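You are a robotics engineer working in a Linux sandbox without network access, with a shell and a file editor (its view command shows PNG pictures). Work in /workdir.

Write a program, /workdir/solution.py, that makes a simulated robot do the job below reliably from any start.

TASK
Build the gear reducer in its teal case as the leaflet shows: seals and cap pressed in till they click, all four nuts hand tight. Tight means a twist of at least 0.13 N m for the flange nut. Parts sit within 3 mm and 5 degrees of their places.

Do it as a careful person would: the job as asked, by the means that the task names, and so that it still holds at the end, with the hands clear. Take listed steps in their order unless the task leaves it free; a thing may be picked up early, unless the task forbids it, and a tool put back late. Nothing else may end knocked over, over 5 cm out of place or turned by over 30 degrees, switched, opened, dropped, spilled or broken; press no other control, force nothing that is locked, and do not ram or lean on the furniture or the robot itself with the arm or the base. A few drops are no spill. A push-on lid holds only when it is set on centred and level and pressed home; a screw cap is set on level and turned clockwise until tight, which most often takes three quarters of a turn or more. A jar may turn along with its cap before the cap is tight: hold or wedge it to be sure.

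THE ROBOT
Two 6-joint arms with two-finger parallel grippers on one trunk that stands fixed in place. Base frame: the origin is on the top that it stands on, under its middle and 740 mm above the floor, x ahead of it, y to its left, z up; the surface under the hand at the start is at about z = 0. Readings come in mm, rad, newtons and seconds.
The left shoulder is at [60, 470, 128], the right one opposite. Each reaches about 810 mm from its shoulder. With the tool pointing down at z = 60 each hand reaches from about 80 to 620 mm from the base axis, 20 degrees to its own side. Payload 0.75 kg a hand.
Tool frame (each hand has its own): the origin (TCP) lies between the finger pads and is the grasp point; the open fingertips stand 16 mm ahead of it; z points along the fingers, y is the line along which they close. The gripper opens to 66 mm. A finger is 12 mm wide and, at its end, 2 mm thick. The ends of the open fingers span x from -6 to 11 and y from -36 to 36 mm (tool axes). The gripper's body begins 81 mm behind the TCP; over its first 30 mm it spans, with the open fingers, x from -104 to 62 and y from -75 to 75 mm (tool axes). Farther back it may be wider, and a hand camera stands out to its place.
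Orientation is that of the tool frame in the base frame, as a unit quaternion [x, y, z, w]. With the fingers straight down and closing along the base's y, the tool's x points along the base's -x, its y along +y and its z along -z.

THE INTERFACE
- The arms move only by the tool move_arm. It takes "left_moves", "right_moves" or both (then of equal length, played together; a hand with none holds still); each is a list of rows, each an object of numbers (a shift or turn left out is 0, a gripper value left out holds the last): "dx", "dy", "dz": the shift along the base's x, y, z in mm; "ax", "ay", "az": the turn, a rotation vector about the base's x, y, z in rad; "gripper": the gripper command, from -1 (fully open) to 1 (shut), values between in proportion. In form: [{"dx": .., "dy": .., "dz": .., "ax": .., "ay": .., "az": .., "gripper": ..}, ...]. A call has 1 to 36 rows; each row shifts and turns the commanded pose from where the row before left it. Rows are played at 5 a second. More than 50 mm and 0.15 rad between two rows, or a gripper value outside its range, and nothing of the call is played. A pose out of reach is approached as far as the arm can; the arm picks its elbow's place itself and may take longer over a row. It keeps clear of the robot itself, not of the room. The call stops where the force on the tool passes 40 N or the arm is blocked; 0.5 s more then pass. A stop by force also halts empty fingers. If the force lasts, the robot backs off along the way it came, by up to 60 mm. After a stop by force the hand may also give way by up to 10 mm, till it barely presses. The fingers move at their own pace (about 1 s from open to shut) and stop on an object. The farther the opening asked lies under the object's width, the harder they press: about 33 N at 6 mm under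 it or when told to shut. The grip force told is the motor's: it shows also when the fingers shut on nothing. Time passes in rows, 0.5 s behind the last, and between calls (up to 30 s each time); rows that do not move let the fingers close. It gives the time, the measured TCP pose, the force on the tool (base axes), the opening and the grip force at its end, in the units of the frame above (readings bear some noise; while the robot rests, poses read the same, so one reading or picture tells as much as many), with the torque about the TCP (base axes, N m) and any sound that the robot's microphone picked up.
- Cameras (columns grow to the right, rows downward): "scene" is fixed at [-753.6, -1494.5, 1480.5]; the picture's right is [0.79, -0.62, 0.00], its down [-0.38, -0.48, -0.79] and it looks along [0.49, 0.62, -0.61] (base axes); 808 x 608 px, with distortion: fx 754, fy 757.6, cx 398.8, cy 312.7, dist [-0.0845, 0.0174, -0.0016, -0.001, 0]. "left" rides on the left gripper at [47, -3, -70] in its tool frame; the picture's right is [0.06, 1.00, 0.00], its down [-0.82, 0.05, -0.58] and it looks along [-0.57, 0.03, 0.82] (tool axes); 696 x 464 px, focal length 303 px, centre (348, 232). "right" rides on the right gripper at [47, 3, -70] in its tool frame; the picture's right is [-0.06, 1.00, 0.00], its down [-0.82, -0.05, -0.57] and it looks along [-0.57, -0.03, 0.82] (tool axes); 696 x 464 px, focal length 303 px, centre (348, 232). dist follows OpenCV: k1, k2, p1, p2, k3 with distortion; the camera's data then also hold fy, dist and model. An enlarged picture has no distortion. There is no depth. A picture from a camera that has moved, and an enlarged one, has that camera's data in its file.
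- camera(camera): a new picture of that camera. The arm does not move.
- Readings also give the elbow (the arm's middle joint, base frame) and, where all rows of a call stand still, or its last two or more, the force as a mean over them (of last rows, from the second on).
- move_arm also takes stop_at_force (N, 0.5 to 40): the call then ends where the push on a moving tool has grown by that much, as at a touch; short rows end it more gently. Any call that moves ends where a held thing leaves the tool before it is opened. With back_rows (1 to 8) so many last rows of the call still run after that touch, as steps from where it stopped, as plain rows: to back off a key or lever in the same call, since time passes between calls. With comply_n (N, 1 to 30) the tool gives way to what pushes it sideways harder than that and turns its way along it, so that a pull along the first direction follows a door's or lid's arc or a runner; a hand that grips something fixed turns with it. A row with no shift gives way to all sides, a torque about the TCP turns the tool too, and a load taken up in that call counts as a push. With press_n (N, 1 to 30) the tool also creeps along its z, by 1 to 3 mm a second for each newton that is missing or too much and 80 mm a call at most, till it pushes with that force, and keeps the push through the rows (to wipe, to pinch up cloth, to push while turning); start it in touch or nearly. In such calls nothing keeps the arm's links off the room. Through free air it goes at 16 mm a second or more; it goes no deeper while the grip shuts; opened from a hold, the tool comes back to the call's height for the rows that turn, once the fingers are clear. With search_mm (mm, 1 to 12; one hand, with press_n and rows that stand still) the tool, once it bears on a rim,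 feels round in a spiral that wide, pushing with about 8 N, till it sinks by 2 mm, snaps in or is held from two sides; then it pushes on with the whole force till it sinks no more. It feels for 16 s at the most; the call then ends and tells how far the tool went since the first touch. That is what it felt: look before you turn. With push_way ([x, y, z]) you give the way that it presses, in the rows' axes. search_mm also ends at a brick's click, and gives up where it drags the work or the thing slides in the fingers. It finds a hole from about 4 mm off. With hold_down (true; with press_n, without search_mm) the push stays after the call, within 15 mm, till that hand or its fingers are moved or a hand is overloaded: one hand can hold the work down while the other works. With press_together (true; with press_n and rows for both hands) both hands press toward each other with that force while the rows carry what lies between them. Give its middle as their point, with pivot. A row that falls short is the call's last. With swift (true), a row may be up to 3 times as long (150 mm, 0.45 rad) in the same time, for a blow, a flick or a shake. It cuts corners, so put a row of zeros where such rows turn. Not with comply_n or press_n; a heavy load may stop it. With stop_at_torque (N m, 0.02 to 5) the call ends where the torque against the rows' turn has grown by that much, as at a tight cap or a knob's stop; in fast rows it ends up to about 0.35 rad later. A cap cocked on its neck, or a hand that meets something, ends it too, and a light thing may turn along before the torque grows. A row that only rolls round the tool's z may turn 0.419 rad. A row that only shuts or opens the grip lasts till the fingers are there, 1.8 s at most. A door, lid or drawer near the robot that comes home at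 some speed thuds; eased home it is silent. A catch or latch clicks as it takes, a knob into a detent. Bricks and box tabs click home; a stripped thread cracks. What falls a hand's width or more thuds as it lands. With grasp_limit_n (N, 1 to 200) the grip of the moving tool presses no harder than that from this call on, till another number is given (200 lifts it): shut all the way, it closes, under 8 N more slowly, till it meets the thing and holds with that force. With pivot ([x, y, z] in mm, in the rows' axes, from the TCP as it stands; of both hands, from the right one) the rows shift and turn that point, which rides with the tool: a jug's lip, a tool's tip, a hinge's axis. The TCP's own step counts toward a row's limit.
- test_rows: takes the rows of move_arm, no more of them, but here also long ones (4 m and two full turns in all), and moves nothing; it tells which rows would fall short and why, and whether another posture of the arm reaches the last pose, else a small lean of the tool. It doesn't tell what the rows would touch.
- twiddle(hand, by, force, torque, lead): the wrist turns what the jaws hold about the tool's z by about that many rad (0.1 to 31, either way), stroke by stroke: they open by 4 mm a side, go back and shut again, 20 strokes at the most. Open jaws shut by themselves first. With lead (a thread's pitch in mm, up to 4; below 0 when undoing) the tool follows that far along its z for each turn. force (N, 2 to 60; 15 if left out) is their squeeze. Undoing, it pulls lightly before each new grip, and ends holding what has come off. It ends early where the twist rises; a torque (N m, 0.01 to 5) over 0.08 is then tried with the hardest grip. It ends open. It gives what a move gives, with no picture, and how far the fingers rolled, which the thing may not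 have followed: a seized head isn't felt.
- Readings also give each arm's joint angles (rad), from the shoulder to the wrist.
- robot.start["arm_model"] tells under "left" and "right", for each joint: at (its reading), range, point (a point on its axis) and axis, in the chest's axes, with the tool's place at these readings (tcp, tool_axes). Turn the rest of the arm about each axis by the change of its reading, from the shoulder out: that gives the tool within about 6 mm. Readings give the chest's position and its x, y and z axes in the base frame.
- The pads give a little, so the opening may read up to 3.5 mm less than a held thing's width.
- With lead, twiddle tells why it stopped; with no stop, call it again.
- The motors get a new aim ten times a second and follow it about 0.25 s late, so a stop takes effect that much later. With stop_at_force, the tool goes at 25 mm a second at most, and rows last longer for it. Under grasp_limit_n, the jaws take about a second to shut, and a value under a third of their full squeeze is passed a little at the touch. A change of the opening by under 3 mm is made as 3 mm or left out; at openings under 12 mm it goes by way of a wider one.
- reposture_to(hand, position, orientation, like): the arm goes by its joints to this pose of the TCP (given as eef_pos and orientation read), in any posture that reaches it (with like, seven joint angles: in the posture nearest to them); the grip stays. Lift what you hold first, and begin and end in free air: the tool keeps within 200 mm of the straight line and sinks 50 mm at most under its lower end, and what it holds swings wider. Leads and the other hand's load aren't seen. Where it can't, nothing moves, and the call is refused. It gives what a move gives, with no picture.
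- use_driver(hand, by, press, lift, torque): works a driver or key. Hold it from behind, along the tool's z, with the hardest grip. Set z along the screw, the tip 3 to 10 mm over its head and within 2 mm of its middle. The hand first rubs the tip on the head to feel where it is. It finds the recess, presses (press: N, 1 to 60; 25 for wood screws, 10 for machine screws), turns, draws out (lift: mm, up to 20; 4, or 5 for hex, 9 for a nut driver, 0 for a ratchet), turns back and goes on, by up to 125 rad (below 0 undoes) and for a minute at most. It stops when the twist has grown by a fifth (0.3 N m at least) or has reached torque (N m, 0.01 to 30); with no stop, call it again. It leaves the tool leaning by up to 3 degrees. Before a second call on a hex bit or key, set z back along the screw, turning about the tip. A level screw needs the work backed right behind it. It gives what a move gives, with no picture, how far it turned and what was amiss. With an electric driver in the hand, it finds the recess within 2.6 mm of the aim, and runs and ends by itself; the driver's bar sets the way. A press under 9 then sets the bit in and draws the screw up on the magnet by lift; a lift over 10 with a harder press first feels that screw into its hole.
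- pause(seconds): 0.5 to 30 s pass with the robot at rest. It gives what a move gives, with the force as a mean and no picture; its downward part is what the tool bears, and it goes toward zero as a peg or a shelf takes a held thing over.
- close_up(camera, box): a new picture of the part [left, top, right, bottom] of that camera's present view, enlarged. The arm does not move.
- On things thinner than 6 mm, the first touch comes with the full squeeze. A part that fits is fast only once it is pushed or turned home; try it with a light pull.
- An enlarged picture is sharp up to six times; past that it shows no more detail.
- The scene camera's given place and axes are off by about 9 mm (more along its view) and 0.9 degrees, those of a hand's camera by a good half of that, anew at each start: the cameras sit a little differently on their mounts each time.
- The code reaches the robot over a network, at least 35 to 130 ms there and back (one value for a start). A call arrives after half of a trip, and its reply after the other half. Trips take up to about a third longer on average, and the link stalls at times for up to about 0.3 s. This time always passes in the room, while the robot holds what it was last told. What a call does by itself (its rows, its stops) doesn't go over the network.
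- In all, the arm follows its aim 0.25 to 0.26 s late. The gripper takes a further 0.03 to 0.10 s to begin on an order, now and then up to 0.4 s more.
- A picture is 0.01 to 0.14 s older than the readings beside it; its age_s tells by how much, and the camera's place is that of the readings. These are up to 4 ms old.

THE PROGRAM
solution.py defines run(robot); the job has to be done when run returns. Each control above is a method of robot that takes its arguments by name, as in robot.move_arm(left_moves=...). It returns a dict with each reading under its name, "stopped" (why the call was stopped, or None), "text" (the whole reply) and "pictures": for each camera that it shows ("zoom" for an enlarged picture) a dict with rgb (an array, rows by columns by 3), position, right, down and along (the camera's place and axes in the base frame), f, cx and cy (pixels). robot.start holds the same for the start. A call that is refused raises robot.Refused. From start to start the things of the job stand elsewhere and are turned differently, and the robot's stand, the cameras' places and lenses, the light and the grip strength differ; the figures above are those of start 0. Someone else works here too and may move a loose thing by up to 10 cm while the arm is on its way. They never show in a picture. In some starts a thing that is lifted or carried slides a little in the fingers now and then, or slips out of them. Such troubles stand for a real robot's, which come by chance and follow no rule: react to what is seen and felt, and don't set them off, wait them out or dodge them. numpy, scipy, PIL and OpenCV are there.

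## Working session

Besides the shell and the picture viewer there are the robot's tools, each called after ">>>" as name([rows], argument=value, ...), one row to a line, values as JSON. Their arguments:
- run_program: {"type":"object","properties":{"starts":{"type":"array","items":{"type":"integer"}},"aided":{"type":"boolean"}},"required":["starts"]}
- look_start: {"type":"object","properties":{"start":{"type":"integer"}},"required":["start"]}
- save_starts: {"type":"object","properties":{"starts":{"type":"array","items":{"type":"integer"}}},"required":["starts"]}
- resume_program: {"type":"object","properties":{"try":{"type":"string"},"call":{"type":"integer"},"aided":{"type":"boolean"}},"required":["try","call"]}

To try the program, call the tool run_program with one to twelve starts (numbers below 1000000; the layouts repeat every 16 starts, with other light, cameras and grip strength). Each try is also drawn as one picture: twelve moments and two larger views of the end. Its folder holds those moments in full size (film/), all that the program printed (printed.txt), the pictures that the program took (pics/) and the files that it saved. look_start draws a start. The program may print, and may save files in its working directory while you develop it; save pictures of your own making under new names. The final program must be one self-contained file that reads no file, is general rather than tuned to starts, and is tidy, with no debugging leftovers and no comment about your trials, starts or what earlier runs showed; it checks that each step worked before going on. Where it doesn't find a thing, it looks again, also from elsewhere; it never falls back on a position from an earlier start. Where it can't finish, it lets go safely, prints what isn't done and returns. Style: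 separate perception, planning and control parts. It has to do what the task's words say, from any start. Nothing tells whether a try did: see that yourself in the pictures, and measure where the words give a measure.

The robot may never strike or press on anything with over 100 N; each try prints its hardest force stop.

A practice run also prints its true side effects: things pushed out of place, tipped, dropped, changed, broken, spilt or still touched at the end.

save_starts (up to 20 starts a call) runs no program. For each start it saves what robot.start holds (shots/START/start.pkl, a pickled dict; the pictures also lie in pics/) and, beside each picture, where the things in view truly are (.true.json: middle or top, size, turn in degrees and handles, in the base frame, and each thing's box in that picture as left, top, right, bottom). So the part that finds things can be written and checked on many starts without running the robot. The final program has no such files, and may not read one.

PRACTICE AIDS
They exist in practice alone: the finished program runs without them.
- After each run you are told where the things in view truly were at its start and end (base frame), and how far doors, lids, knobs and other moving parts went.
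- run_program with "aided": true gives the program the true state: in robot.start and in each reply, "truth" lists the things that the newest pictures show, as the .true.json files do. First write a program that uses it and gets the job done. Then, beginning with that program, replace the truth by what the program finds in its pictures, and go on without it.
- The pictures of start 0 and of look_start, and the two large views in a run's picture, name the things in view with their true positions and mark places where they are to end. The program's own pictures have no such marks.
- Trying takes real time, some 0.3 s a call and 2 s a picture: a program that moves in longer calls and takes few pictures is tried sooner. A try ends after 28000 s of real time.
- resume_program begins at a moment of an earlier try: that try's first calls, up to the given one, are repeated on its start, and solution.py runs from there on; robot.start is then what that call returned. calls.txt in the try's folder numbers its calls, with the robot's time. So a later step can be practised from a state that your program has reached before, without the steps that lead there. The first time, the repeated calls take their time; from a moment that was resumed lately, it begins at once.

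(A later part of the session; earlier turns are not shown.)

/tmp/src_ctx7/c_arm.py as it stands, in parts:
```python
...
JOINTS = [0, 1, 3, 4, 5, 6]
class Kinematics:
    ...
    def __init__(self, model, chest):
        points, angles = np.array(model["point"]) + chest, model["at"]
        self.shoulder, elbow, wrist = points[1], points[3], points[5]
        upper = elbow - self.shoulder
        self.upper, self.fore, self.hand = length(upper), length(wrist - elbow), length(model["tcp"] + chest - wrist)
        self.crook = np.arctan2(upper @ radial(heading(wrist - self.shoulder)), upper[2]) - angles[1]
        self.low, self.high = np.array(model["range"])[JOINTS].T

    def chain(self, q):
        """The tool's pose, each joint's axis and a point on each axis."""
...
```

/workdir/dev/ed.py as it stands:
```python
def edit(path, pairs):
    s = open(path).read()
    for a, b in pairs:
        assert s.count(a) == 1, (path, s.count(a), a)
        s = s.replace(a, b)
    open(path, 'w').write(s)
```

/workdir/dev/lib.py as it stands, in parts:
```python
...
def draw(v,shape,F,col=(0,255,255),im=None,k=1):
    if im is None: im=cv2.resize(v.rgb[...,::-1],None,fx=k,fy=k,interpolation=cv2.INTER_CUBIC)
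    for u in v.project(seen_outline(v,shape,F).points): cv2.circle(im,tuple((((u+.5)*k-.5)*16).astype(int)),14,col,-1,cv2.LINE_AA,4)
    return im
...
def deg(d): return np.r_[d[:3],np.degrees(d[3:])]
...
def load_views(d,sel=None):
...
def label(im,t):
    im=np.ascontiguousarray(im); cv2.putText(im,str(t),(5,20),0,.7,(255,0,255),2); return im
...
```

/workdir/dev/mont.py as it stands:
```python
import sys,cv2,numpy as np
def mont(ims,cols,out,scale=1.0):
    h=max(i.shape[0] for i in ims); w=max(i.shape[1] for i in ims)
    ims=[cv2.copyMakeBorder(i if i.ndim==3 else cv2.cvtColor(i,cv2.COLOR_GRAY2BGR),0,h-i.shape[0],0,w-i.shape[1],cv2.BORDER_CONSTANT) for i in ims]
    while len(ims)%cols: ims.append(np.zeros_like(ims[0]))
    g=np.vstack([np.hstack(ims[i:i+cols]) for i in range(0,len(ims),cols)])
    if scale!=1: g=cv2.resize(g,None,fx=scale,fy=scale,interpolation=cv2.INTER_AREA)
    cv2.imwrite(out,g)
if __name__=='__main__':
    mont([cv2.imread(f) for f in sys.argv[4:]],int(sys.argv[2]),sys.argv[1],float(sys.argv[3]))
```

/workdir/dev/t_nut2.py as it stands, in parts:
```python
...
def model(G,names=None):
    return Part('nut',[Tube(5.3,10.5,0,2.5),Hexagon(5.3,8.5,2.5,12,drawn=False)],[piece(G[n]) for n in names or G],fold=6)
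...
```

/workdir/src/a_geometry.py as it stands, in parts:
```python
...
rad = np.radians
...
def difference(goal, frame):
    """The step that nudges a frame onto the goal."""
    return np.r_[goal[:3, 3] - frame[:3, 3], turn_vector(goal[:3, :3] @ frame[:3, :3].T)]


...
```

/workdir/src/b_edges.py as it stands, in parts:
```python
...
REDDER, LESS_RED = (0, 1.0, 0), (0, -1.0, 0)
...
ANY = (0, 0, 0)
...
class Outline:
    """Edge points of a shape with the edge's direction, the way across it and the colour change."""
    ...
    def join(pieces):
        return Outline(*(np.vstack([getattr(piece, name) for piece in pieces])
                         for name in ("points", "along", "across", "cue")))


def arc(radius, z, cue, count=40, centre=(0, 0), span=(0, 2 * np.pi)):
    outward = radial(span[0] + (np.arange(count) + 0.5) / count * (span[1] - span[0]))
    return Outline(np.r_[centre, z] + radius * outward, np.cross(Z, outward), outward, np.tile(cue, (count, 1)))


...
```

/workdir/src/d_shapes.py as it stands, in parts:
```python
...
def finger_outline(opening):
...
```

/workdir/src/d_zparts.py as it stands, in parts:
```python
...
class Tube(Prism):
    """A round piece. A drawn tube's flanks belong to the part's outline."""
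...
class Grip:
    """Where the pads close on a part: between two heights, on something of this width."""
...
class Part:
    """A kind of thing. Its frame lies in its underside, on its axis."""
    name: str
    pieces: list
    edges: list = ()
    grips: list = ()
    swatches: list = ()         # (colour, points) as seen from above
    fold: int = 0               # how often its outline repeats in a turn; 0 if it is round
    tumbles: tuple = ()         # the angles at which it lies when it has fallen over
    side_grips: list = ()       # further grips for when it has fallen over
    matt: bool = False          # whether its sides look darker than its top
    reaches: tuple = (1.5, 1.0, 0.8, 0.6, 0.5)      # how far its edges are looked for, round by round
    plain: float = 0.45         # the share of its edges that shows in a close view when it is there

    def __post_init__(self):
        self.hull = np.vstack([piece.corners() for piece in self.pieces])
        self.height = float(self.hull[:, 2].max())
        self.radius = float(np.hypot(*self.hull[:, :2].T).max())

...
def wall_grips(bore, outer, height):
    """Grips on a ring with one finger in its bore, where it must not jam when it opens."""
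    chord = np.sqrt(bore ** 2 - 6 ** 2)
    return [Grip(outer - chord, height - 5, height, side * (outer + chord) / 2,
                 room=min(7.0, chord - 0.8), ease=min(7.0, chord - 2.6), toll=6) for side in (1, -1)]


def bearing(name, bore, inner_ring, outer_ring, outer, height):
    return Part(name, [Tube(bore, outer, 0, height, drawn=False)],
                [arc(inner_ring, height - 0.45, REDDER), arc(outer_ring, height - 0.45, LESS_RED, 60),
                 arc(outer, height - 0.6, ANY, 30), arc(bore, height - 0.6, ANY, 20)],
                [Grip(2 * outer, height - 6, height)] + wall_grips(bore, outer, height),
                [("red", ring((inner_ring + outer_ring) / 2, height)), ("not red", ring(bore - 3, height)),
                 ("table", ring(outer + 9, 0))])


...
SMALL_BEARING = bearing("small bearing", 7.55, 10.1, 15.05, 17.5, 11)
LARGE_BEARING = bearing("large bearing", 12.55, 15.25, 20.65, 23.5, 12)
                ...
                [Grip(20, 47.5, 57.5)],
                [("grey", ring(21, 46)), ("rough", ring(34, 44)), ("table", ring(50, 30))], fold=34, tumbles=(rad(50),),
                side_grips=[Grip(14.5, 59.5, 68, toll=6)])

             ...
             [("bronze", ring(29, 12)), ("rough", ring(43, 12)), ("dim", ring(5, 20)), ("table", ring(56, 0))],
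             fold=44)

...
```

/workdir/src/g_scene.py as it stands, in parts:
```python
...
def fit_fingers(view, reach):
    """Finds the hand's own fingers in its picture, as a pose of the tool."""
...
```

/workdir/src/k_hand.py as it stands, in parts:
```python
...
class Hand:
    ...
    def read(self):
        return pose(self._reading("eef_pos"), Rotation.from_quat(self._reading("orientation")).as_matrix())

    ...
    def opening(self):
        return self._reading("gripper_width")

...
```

```bash
cd /workdir; for d in runs/043_start* runs/045_start*; do echo $d $(grep -c "out of reach" $d/notes.txt) $(grep -c "blocked" $d/notes.txt); done; grep -h "out of reach" runs/043_start*/notes.txt runs/045_start{32,33,39,43,44,47}/notes.txt | sed 's/  */ /g' | cut -c1-200 | head -20; for k in 209 211 212 213 214 216 217 242 243 244; do grep -A22 "^#$k " runs/045_start46/replies.txt | grep "^#$k\|right_eef\|right_wrist\|right_elbow\|right_joint\|right joints\|left_eef\|left_elbow" | head -7 | tr '\n' ' ' | sed 's/right_//g; s/  */ /g' | cut -c1-330; echo; done
```

```text
runs/043_start16 0 1
runs/043_start18 0 5
runs/043_start19 0 0
runs/043_start20 0 0
runs/043_start22 0 0
runs/043_start25 0 1
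runs/043_start28 0 0
runs/043_start29 0 1
runs/045_start32 0 0
runs/045_start33 0 1
runs/045_start36 0 0
runs/045_start39 0 0
runs/045_start43 0 0
runs/045_start44 0 0
runs/045_start46 133 11
runs/045_start47 0 0
#209 {'moves': 6} left_eef_pos: [333.2, 423.0, 269.1] left_elbow: [31.1, 476.1, 431.9] eef_pos: [201.1, 141.2, 56.2] wrist_force: [-1.9, -7.8, -4.7] joint angles: [1.306, 0.956, 0.0, 0.628, 0.122, 1.318, -0.445] elbow: [133.0, -199.9, 252.1] 

#211 {'moves': 36} left_eef_pos: [333.2, 423.0, 269.1] left_elbow: [31.1, 476.1, 431.9] eef_pos: [200.8, 138.7, 49.2] wrist_force: [-0.9, -1.5, -3.3] joint angles: [1.304, 0.955, 0.0, 0.653, 0.131, 1.307, -0.45] elbow: [134.1, -201.2, 253.0] 

#212 {'moves': 36} left_eef_pos: [333.2, 423.0, 269.1] left_elbow: [31.1, 476.1, 431.9] eef_pos: [199.2, 135.1, 46.6] wrist_force: [1.0, 2.3, -1.7] joint angles: [1.304, 0.951, 0.0, 0.663, 0.134, 1.316, -0.449] elbow: [134.1, -201.0, 254.1] 

#213 {'moves': 36} left_eef_pos: [333.2, 423.0, 269.1] left_elbow: [31.1, 476.1, 431.9] eef_pos: [198.5, 132.7, 58.1] wrist_force: [-0.8, -2.2, -3.5] joint angles: [1.302, 0.925, 0.0, 0.679, 0.14, 1.325, -0.452] elbow: [132.9, -205.1, 261.1] 

#214 {'moves': 12} left_eef_pos: [333.2, 423.0, 269.1] left_elbow: [31.1, 476.1, 431.9] eef_pos: [198.8, 134.6, 149.0] wrist_force: [2.6, 7.4, -2.6] joint angles: [1.299, 0.934, 0.0, 0.365, 0.143, 1.566, -0.424] elbow: [134.1, -204.1, 258.9] 

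#216 {'moves': 10} left_eef_pos: [333.2, 423.0, 269.1] left_elbow: [31.1, 476.1, 431.9] eef_pos: [197.7, 132.3, 97.6] wrist_force: [-1.3, -5.2, -4.1] joint angles: [1.3, 0.864, 0.0, 0.668, 0.147, 1.353, -0.457] elbow: [130.9, -213.1, 277.0] 

#217 {'moves': 22} left_eef_pos: [333.2, 423.0, 269.1] left_elbow: [31.1, 476.1, 431.9] eef_pos: [202.2, 144.8, 89.6] wrist_force: [0.5, 1.6, -2.7] joint angles: [1.302, 0.909, 0.0, 0.616, 0.136, 1.325, -0.457] elbow: [133.0, -207.0, 265.0] 

#242 {'moves': 36} left_eef_pos: [333.2, 423.0, 269.1] left_elbow: [31.1, 476.1, 431.9] eef_pos: [202.2, 138.6, 38.0] wrist_force: [-0.1, 0.6, -3.6] joint angles: [1.304, 0.979, 0.0, 0.639, 0.122, 1.307, -0.442] elbow: [134.8, -197.9, 246.0] 

#243 {'moves': 36} left_eef_pos: [333.1, 423.0, 269.1] left_elbow: [31.1, 476.1, 431.9] eef_pos: [201.5, 134.0, 35.5] wrist_force: [0.6, 2.4, -3.2] joint angles: [1.302, 0.977, 0.0, 0.649, 0.126, 1.323, -0.443] elbow: [134.9, -198.0, 247.0] 

#244 {'moves': 36} left_eef_pos: [333.1, 423.0, 269.1] left_elbow: [31.1, 476.1, 431.9] eef_pos: [200.6, 127.8, 34.0] wrist_force: [0.9, 2.5, -2.8] joint angles: [1.299, 0.972, 0.0, 0.66, 0.131, 1.346, -0.447] elbow: [136.2, -199.1, 247.9] 
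```

```bash
cd /workdir; cat > dev/t_heavy.py <<'EOF'
import re,glob,sys,numpy as np
for d in sorted(glob.glob('/workdir/runs/04[0-9]_start*')+glob.glob('/workdir/runs/0[5-9]*_start*')):
    try: L=open(d+'/notes.txt').read().split('\n')
    except: continue
    cur=None
    def flush():
        if cur and (cur['part'] in sys.argv[1:] or cur['b']): print(d[-11:],cur)
    for l in L:
        m=re.search(r'PLAN ([a-z ]+) \[(.*?)\] (left|right) (\S+) \[(.*?)\] (\S+) (\w+)',l)
        if m:
            flush(); p=np.array(m.group(2).split(),float); s=np.array([60,470 if m.group(3)=='left' else -470])
            cur=dict(part=m.group(1),side=m.group(3)[0],span=round(np.linalg.norm(p[:2]-s)),lean=m.group(5).split()[0],merit=m.group(6),direct=m.group(7),b=0,tries=None)
        elif cur and 'blocked' in l: cur['b']+=1
        elif cur and 'ENTERED' in l: cur['tries']=l.split()[-1]
        elif 'CHECKPOINT' in l: flush(); cur=None
    flush()
EOF
python dev/t_heavy.py wheel cover | sed "s/'//g"
```

```text
040_start18 {part: wheel, side: r, span: 573, lean: 0., merit: 34, direct: True, b: 1, tries: 0}
040_start18 {part: wheel, side: r, span: 500, lean: 0., merit: 37, direct: True, b: 0, tries: 1}
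040_start18 {part: wheel, side: r, span: 501, lean: 0., merit: 37, direct: True, b: 0, tries: 3}
040_start18 {part: wheel, side: r, span: 501, lean: 0., merit: 37, direct: True, b: 0, tries: 0}
040_start18 {part: wheel, side: r, span: 500, lean: 0., merit: 37, direct: True, b: 0, tries: 1}
040_start18 {part: wheel, side: r, span: 501, lean: 0., merit: 37, direct: True, b: 0, tries: 2}
040_start18 {part: wheel, side: r, span: 500, lean: 0., merit: 37, direct: True, b: 0, tries: 1}
040_start18 {part: wheel, side: r, span: 501, lean: 0., merit: 37, direct: True, b: 0, tries: 3}
043_start16 {part: wheel, side: r, span: 595, lean: 8., merit: 32, direct: True, b: 0, tries: 4}
043_start16 {part: wheel, side: r, span: 594, lean: 8., merit: 33, direct: True, b: 1, tries: 7}
043_start16 {part: cover, side: l, span: 462, lean: 12., merit: 31, direct: True, b: 0, tries: 0}
043_start18 {part: wheel, side: r, span: 572, lean: 0., merit: 36, direct: True, b: 3, tries: None}
043_start18 {part: wheel, side: r, span: 573, lean: 0., merit: 35, direct: True, b: 2, tries: None}
043_start18 {part: wheel, side: r, span: 577, lean: 4., merit: 34, direct: True, b: 0, tries: 0}
043_start18 {part: cover, side: l, span: 422, lean: 4., merit: 35, direct: True, b: 0, tries: 0}
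043_start19 {part: wheel, side: r, span: 553, lean: 0., merit: 39, direct: True, b: 0, tries: 0}
043_start19 {part: wheel, side: r, span: 553, lean: 0., merit: 39, direct: True, b: 0, tries: 9}
043_start19 {part: cover, side: l, span: 461, lean: 12., merit: 31, direct: True, b: 0, tries: 0}
043_start20 {part: wheel, side: l, span: 416, lean: 24., merit: 21, direct: True, b: 0, tries: 0}
043_start22 {part: wheel, side: l, span: 318, lean: 16., merit: 28, direct: True, b: 0, tries: 6}
043_start22 {part: cover, side: l, span: 418, lean: 4., merit: 35, direct: True, b: 0, tries: 0}
043_start25 {part: wheel, side: l, span: 321, lean: -4., merit: 32, direct: True, b: 0, tries: 11}
043_start25 {part: cover, side: l, span: 396, lean: 0., merit: 38, direct: True, b: 0, tries: 9}
043_start25 {part: small bearing, side: r, span: 276, lean: 24., merit: 28, direct: True, b: 1, tries: 0}
043_start28 {part: wheel, side: l, span: 394, lean: 24., merit: 17, direct: True, b: 0, tries: 5}
043_start29 {part: wheel, side: r, span: 579, lean: 4., merit: 36, direct: True, b: 1, tries: 0}
043_start29 {part: cover, side: l, span: 420, lean: 4., merit: 35, direct: True, b: 0, tries: 0}
045_start32 {part: wheel, side: r, span: 595, lean: 8., merit: 32, direct: True, b: 0, tries: 0}
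045_start32 {part: cover, side: l, span: 462, lean: 12., merit: 31, direct: True, b: 0, tries: 0}
045_start33 {part: wheel, side: r, span: 632, lean: 16., merit: 27, direct: True, b: 1, tries: 0}
045_start33 {part: cover, side: l, span: 470, lean: 16., merit: 29, direct: True, b: 0, tries: 0}
045_start39 {part: wheel, side: l, span: 389, lean: 24., merit: 18, direct: True, b: 0, tries: 0}
045_start39 {part: cover, side: l, span: 461, lean: 12., merit: 31, direct: True, b: 0, tries: 0}
045_start43 {part: wheel, side: l, span: 365, lean: 24., merit: 21, direct: True, b: 0, tries: 1}
045_start43 {part: cover, side: l, span: 458, lean: 12., merit: 31, direct: True, b: 0, tries: 0}
045_start44 {part: wheel, side: l, span: 392, lean: 24., merit: 17, direct: True, b: 0, tries: 0}
045_start44 {part: cover, side: l, span: 464, lean: 12., merit: 31, direct: True, b: 0, tries: 0}
045_start46 {part: wheel, side: r, span: 627, lean: 16., merit: 24, direct: True, b: 4, tries: None}
045_start46 {part: wheel, side: r, span: 627, lean: 16., merit: 24, direct: True, b: 5, tries: None}
045_start46 {part: wheel, side: r, span: 629, lean: 16., merit: 24, direct: True, b: 2, tries: 3}
045_start46 {part: cover, side: l, span: 420, lean: 4., merit: 35, direct: True, b: 0, tries: 0}
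```

```bash
cd /workdir; rm -f pics/a.png; python - <<'EOF'
exec(open('/workdir/dev/lib.py').read())
V=load_views('045_start36')
print([(v.e['n'],v.side,v.opening) for v in V])
ims=[]
for v in V:
    if v.e['wide']: continue
    f=fit_fingers(v,14 if v.opening>60 else 0); print(v.e['n'],v.side,f.share,f.matched,deg(difference(f.pose,v.tool)))
    ims.append(label(draw(v,lambda e:finger_outline(v.opening),f.pose),v.e['n']))
cv2.imwrite('/workdir/pics/a.png',np.vstack([np.hstack(ims[:2]),np.hstack(ims[-2:])]))
EOF
```

```text
[(2, 'left', 65.9), (4, 'left', 65.9), (6, 'left', 65.9), (8, 'left', 65.9), (10, 'left', 65.9), (11, 'left', 65.9), (12, 'left', 48.0), (13, 'left', 32.0), (15, 'right', 65.9), (17, 'right', 65.9), (19, 'right', 65.9), (21, 'right', 65.9), (23, 'right', 65.9), (25, 'right', 65.9), (27, 'right', 65.9), (29, 'right', 65.9), (30, 'right', 65.9)]
11 left 0.8289473684210527 63 [-3.05  3.17  4.38 -0.22 -0.04  0.28]
12 left 0.9903846153846154 103 [-0.35  0.24 -0.03 -0.3  -0.29  0.28]
13 left 1.0 112 [ 0.2  -0.06 -0.13 -0.12 -0.19  0.07]
30 right 0.34951456310679613 36 [  6.09 -12.53  -6.02  -0.11   0.09   0.04]
```

View /workdir/pics/a.png

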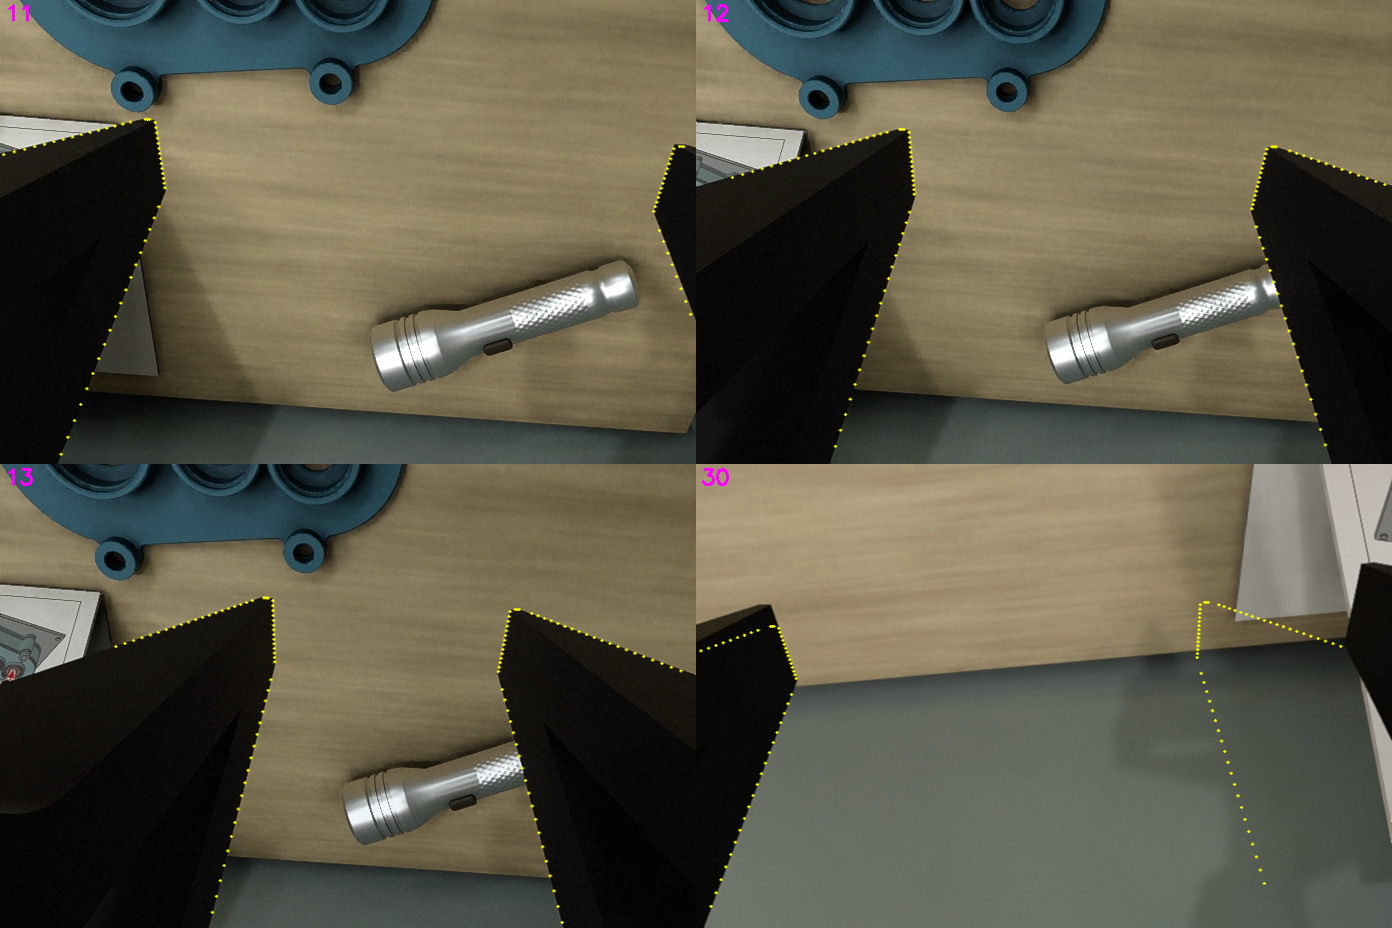

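```bash
cd /workdir; for s in 32 33 39 43 44; do grep "BUILT" runs/045_start$s/notes.txt; done; grep CHECKPOINT runs/045_start33/notes.txt | sed 's/  */ /g' | cut -c1-70 | paste -s -d'|'; python - <<'EOF'
import re,collections
L=[l.split() for l in open('/workdir/runs/045_start33/calls.txt') if l[0].isdigit()]
t=[float(l[1]) for l in L]; k=[l[3] for l in L]
print(collections.Counter(k))
import numpy as np
d=np.diff([0]+t)
for kind in set(k): print(kind, sum(x for x,y in zip(d,k) if y==kind))
R=re.findall(r"^#(\d+) \{'\w+_moves': (\d+)",open('/workdir/runs/045_start33/replies.txt').read(),re.M)
print('rows',sum(int(b) for a,b in R), 'calls',len(R))
EOF
ps aux --sort=-%cpu | head -5 | cut -c1-150; nproc; grep -n "TROUBLE\|left the tool" runs/043_start28/notes.txt | head -3;  grep -B8 "left the tool" runs/043_start28/notes.txt | head -12 | sed 's/  */ /g' | cut -c1-150
```

```text
3712 1976 c1232 p285 BUILT
3321 2002 c1293 p253 BUILT
3930 2056 c1250 p263 BUILT
4282 2127 c1320 p300 BUILT
3637 2067 c1227 p281 BUILT
 203 73 c80 p44 CHECKPOINT large bearing in the case 80| 302 136 c108 p53 CHECKPOINT layshaft's bearing in the case 108| 356 167 c134 p62 CHECKPOINT pinion's bearing in the case 134| 443 214 c163 p71 CHECKPOINT hollow shaft 163| 510 253 c197 p80 CHECKPOINT wheel 197| 634 316 c243 p93 CHECKPOINT sleeve 243| 701 353 c271 p102 CHECKPOINT layshaft 271| 811 410 c316 p113 CHECKPOINT input pinion 316| 879 446 c346 p122 CHECKPOINT gasket 346| 953 492 c386 p135 CHECKPOINT cover 386|1025 531 c418 p144 CHECKPOINT large bearing in the cover 418|1130 585 c461 p156 CHECKPOINT layshaft's bearing in the cover 461|1176 616 c490 p165 CHECKPOINT pinion's bearing in the cover 490|1230 655 c522 p174 CHECKPOINT small seal 522|1457 714 c566 p184 CHECKPOINT cap 566|1527 754 c602 p195 CHECKPOINT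 large seal 602|1696 802 c642 p205 CHECKPOINT nut 1 642|2070 1038 c743 p217 CHECKPOINT nut 2 743|2580 1414 c977 p229 CHECKPOINT nut 3 977|2892 1658 c1088 p241 CHECKPOINT nut 4 1088
Counter({'move_arm': 1041, 'close_up': 168, 'camera': 85})
camera 5.6999999999994415
close_up 8.800000000000312
move_arm 1990.8000000000002
rows 6302 calls 1041
USER       PID %CPU %MEM    VSZ   RSS TTY      STAT START   TIME COMMAND
root         1  0.4  0.3  67304 14576 ?        S<Ll 06:04   2:17 /process_api --firecracker-init --addr 0.0.0.0:2024 --max-ws-buffer-size 32768 --bloc
root     11474  0.1  0.0      0     0 ?        I    14:46   0:01 [kdamond.0]
root     11452  0.0  0.0      0     0 ?        I    14:35   0:01 [kworker/0:0-cgroup_pidlist_destroy]
2
168: 428  399 c303 p111   >> stopped in row 6 (right hand): the held thing left the tool; the commanded pose is now the measured one heard: thud
174: 439  411 c312 p114 TROUBLE Missing('the sleeve is not where it was')
178: 494  460 c356 p141 TROUBLE Missing('the sleeve is not where it was')
 413 379 c290 p108 TRUTH bronze output wheel [ -4. -59.] t0 y39.0 z[32.0, 58.0]
 413 379 c290 p108 CHECKPOINT sleeve 290
 414 379 c290 p108 PLAN sleeve [134.14 47.59 -0.59] right 0.0 [ 0. 0. 80. 50.] 33 True
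 419 387 c293 p109 sight sleeve 0.93 [ 1.42 -1.21 -1.21 -0.03 0. 0. ]
 421 390 c296 p110 sight sleeve 0.85 [ 0.08 0.19 0.36 0.03 -0.02 0. ]
 423 394 c299 p110 at grasp [-1.03 -0.75 -0.81 -0.52 0.28 0.09]
 424 395 c300 p110 gripped 30.9 32.2
 426 396 c302 p111 in hand 0.75 71 [-0.36 -0.19 0.38 -0.12 -0.29 -0. ] [-0.6 -0.21 0.41 0.08 -0.69 0.09]
 428 399 c303 p111 >> stopped in row 6 (right hand): the held thing left the tool; the commanded pose is now the measured one heard: thud
```

```bash
cd /workdir; cat > dev/t_bias.py <<'EOF'
import re,glob,sys,numpy as np,collections
R=collections.defaultdict(list); T=collections.defaultdict(list)
seat={'large bearing in the case':17,"layshaft's bearing in the case":17,"pinion's bearing in the case":17,'hollow shaft':18,'wheel':32,'sleeve':58,'layshaft':18,'input pinion':18,'gasket':67.5,'cover':69.5,'large bearing in the cover':75.5,"layshaft's bearing in the cover":75.5,"pinion's bearing in the cover":75.5,'small seal':86.5,'cap':86.5,'large seal':87.5}
for d in sys.argv[1:]:
    step=None;last=None
    for l in open(d+'/notes.txt'):
        m=re.search(r'CHECKPOINT (.*) \d+',l)
        if m: step=m.group(1)
        m=re.search(r'INSPECT ([a-z ]+) ([0-9.]+) \d+ \[(.*)\]',l)
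        if m: last=(float(m.group(2)),np.array(m.group(3).split(),float))
        elif 'TRUTH' in l and last and last[0]>.5:
            s=seat.get(step,84.8); zs=[(float(z),int(t)) for t,z in re.findall(r't(\d+) y\S+ z\[([-0-9.]+),',l)]
            zs=[z for z,t in zs if t<3 and abs(z-s-last[1][2])<5]
            if zs: R[step if 'nut' not in step else 'nut'].append((last[1][2]+s-zs[-1],zs[-1]-s,*last[1][:2],np.hypot(*last[1][3:5]),last[0]))
            last=None
for k,v in R.items():
    v=np.array(v); print('%-32s n%2d bias %.1f sd %.1f | true above seat %s | xy max %.1f tilt max %.1f share min %.2f'%(k,len(v),v[:,0].mean(),v[:,0].std(),np.unique(v[:,1]),abs(v[:,2:4]).max(),v[:,4].max(),v[:,5].min()))
EOF
python dev/t_bias.py runs/045_start*
```

```text
large bearing in the case        n 7 bias -0.9 sd 0.3 | true above seat [0.] | xy max 0.6 tilt max 2.1 share min 0.75
layshaft's bearing in the case   n 7 bias -1.1 sd 0.4 | true above seat [0.] | xy max 0.7 tilt max 3.0 share min 0.76
pinion's bearing in the case     n 7 bias -0.9 sd 1.9 | true above seat [0.] | xy max 2.7 tilt max 17.2 share min 0.75
hollow shaft                     n 6 bias 1.3 sd 0.3 | true above seat [0.] | xy max 0.7 tilt max 0.5 share min 0.86
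wheel                            n 6 bias 4.2 sd 0.3 | true above seat [0.] | xy max 1.3 tilt max 0.9 share min 0.63
sleeve                           n 6 bias -1.5 sd 0.4 | true above seat [0.] | xy max 0.5 tilt max 2.8 share min 0.74
layshaft                         n 6 bias -0.8 sd 0.2 | true above seat [0.] | xy max 0.5 tilt max 0.6 share min 0.58
input pinion                     n 6 bias 0.6 sd 0.3 | true above seat [0.] | xy max 0.6 tilt max 0.2 share min 0.67
gasket                           n 6 bias 0.1 sd 0.3 | true above seat [0.5] | xy max 0.6 tilt max 0.7 share min 0.64
cover                            n 6 bias -0.4 sd 0.3 | true above seat [0.5] | xy max 0.7 tilt max 0.4 share min 0.58
large bearing in the cover       n 8 bias -0.1 sd 0.6 | true above seat [0.5 9.5] | xy max 1.1 tilt max 3.4 share min 0.63
layshaft's bearing in the cover  n 6 bias -1.6 sd 0.5 | true above seat [0.5] | xy max 1.4 tilt max 2.7 share min 0.75
pinion's bearing in the cover    n 6 bias -1.3 sd 1.0 | true above seat [0.5] | xy max 0.9 tilt max 1.7 share min 0.76
small seal                       n 6 bias 1.5 sd 0.4 | true above seat [1.5] | xy max 0.6 tilt max 6.3 share min 0.75
cap                              n 6 bias 2.5 sd 0.4 | true above seat [1.5] | xy max 0.6 tilt max 0.9 share min 0.77
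large seal                       n 5 bias 1.9 sd 0.7 | true above seat [1.5] | xy max 0.6 tilt max 5.0 share min 0.69
nut                              n 5 bias 1.1 sd 0.8 | true above seat [-0.8  8.2] | xy max 0.3 tilt max 0.3 share min 0.87
```

```bash
cd /workdir; cat > /tmp/e2.py <<'EOF'
exec(open('/workdir/dev/ed.py').read())
edit('/workdir/src/c_arm.py', [
('''        self.low, self.high = np.array(model["range"])[JOINTS].T
''','''        self.low, self.high = np.array(model["range"])[JOINTS].T
        self.keep_out = 168.0       # how far the hand's body is kept from the arm's own foot
''')])
edit('/workdir/src/d_zparts.py', [
('''    matt: bool = False ''','''    heavy: bool = False         # whether an arm at long reach can hardly lift it
    matt: bool = False '''),
('''    """Grips on a ring with one finger in its bore, where it must not jam when it opens."""
    chord = np.sqrt(bore ** 2 - 6 ** 2)
    return [Grip(outer - chord, height - 5, height, side * (outer + chord) / 2,
''','''    """Grips on a ring with one finger in its bore, where it must not jam by going deep or by opening."""
    chord, depth = np.sqrt(bore ** 2 - 6 ** 2), min(5.0, bore / 2)
    return [Grip(outer - chord, height - depth, height, side * (outer + chord) / 2,
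'''),
('''                [arc(inner_ring, height - 0.45, REDDER), arc(outer_ring, height - 0.45, LESS_RED, 60),
                 arc(outer, height - 0.6, ANY, 30), arc(bore, height - 0.6, ANY, 20)],
''','''                [arc(inner_ring, height - 1.5, REDDER), arc(outer_ring, height - 1.5, LESS_RED, 60),
                 arc(outer, height - 1.6, ANY, 30), arc(bore, height - 1.6, ANY, 20)],
'''),
('''    return Part(name, [Tube(bore, outer, 0, height, drawn=False)],
''','''    return Part(name, [Tube(bore + 1, outer - 1, height - 2, height - 1.5, drawn=False), Tube(bore, outer, 0, height, drawn=False)][1:],
'''),
('''tumbles=(rad(50),),
                side_grips=[Grip(14.5, 59.5, 68, toll=6)])''','''tumbles=(rad(50),),
                side_grips=[Grip(14.5, 59.5, 68, toll=6)], heavy=True)'''),
('''             fold=44)''','''             fold=44, heavy=True)'''),
])
edit('/workdir/src/d_zparts.py', [('''[Tube(bore + 1, outer - 1, height - 2, height - 1.5, drawn=False), Tube(bore, outer, 0, height, drawn=False)][1:]''','''[Tube(bore, outer, 0, height, drawn=False)]''')])
EOF
python /tmp/e2.py; cat > /tmp/t.py <<'EOF'
exec(open('/workdir/dev/lib.py').read())
for p in (SMALL_BEARING,LARGE_BEARING): print(len(p(np.array([20,10,150.]))), len(Outline.join(p.edges)))
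EOF
python /tmp/t.py
```

```text
150 150
150 150
```

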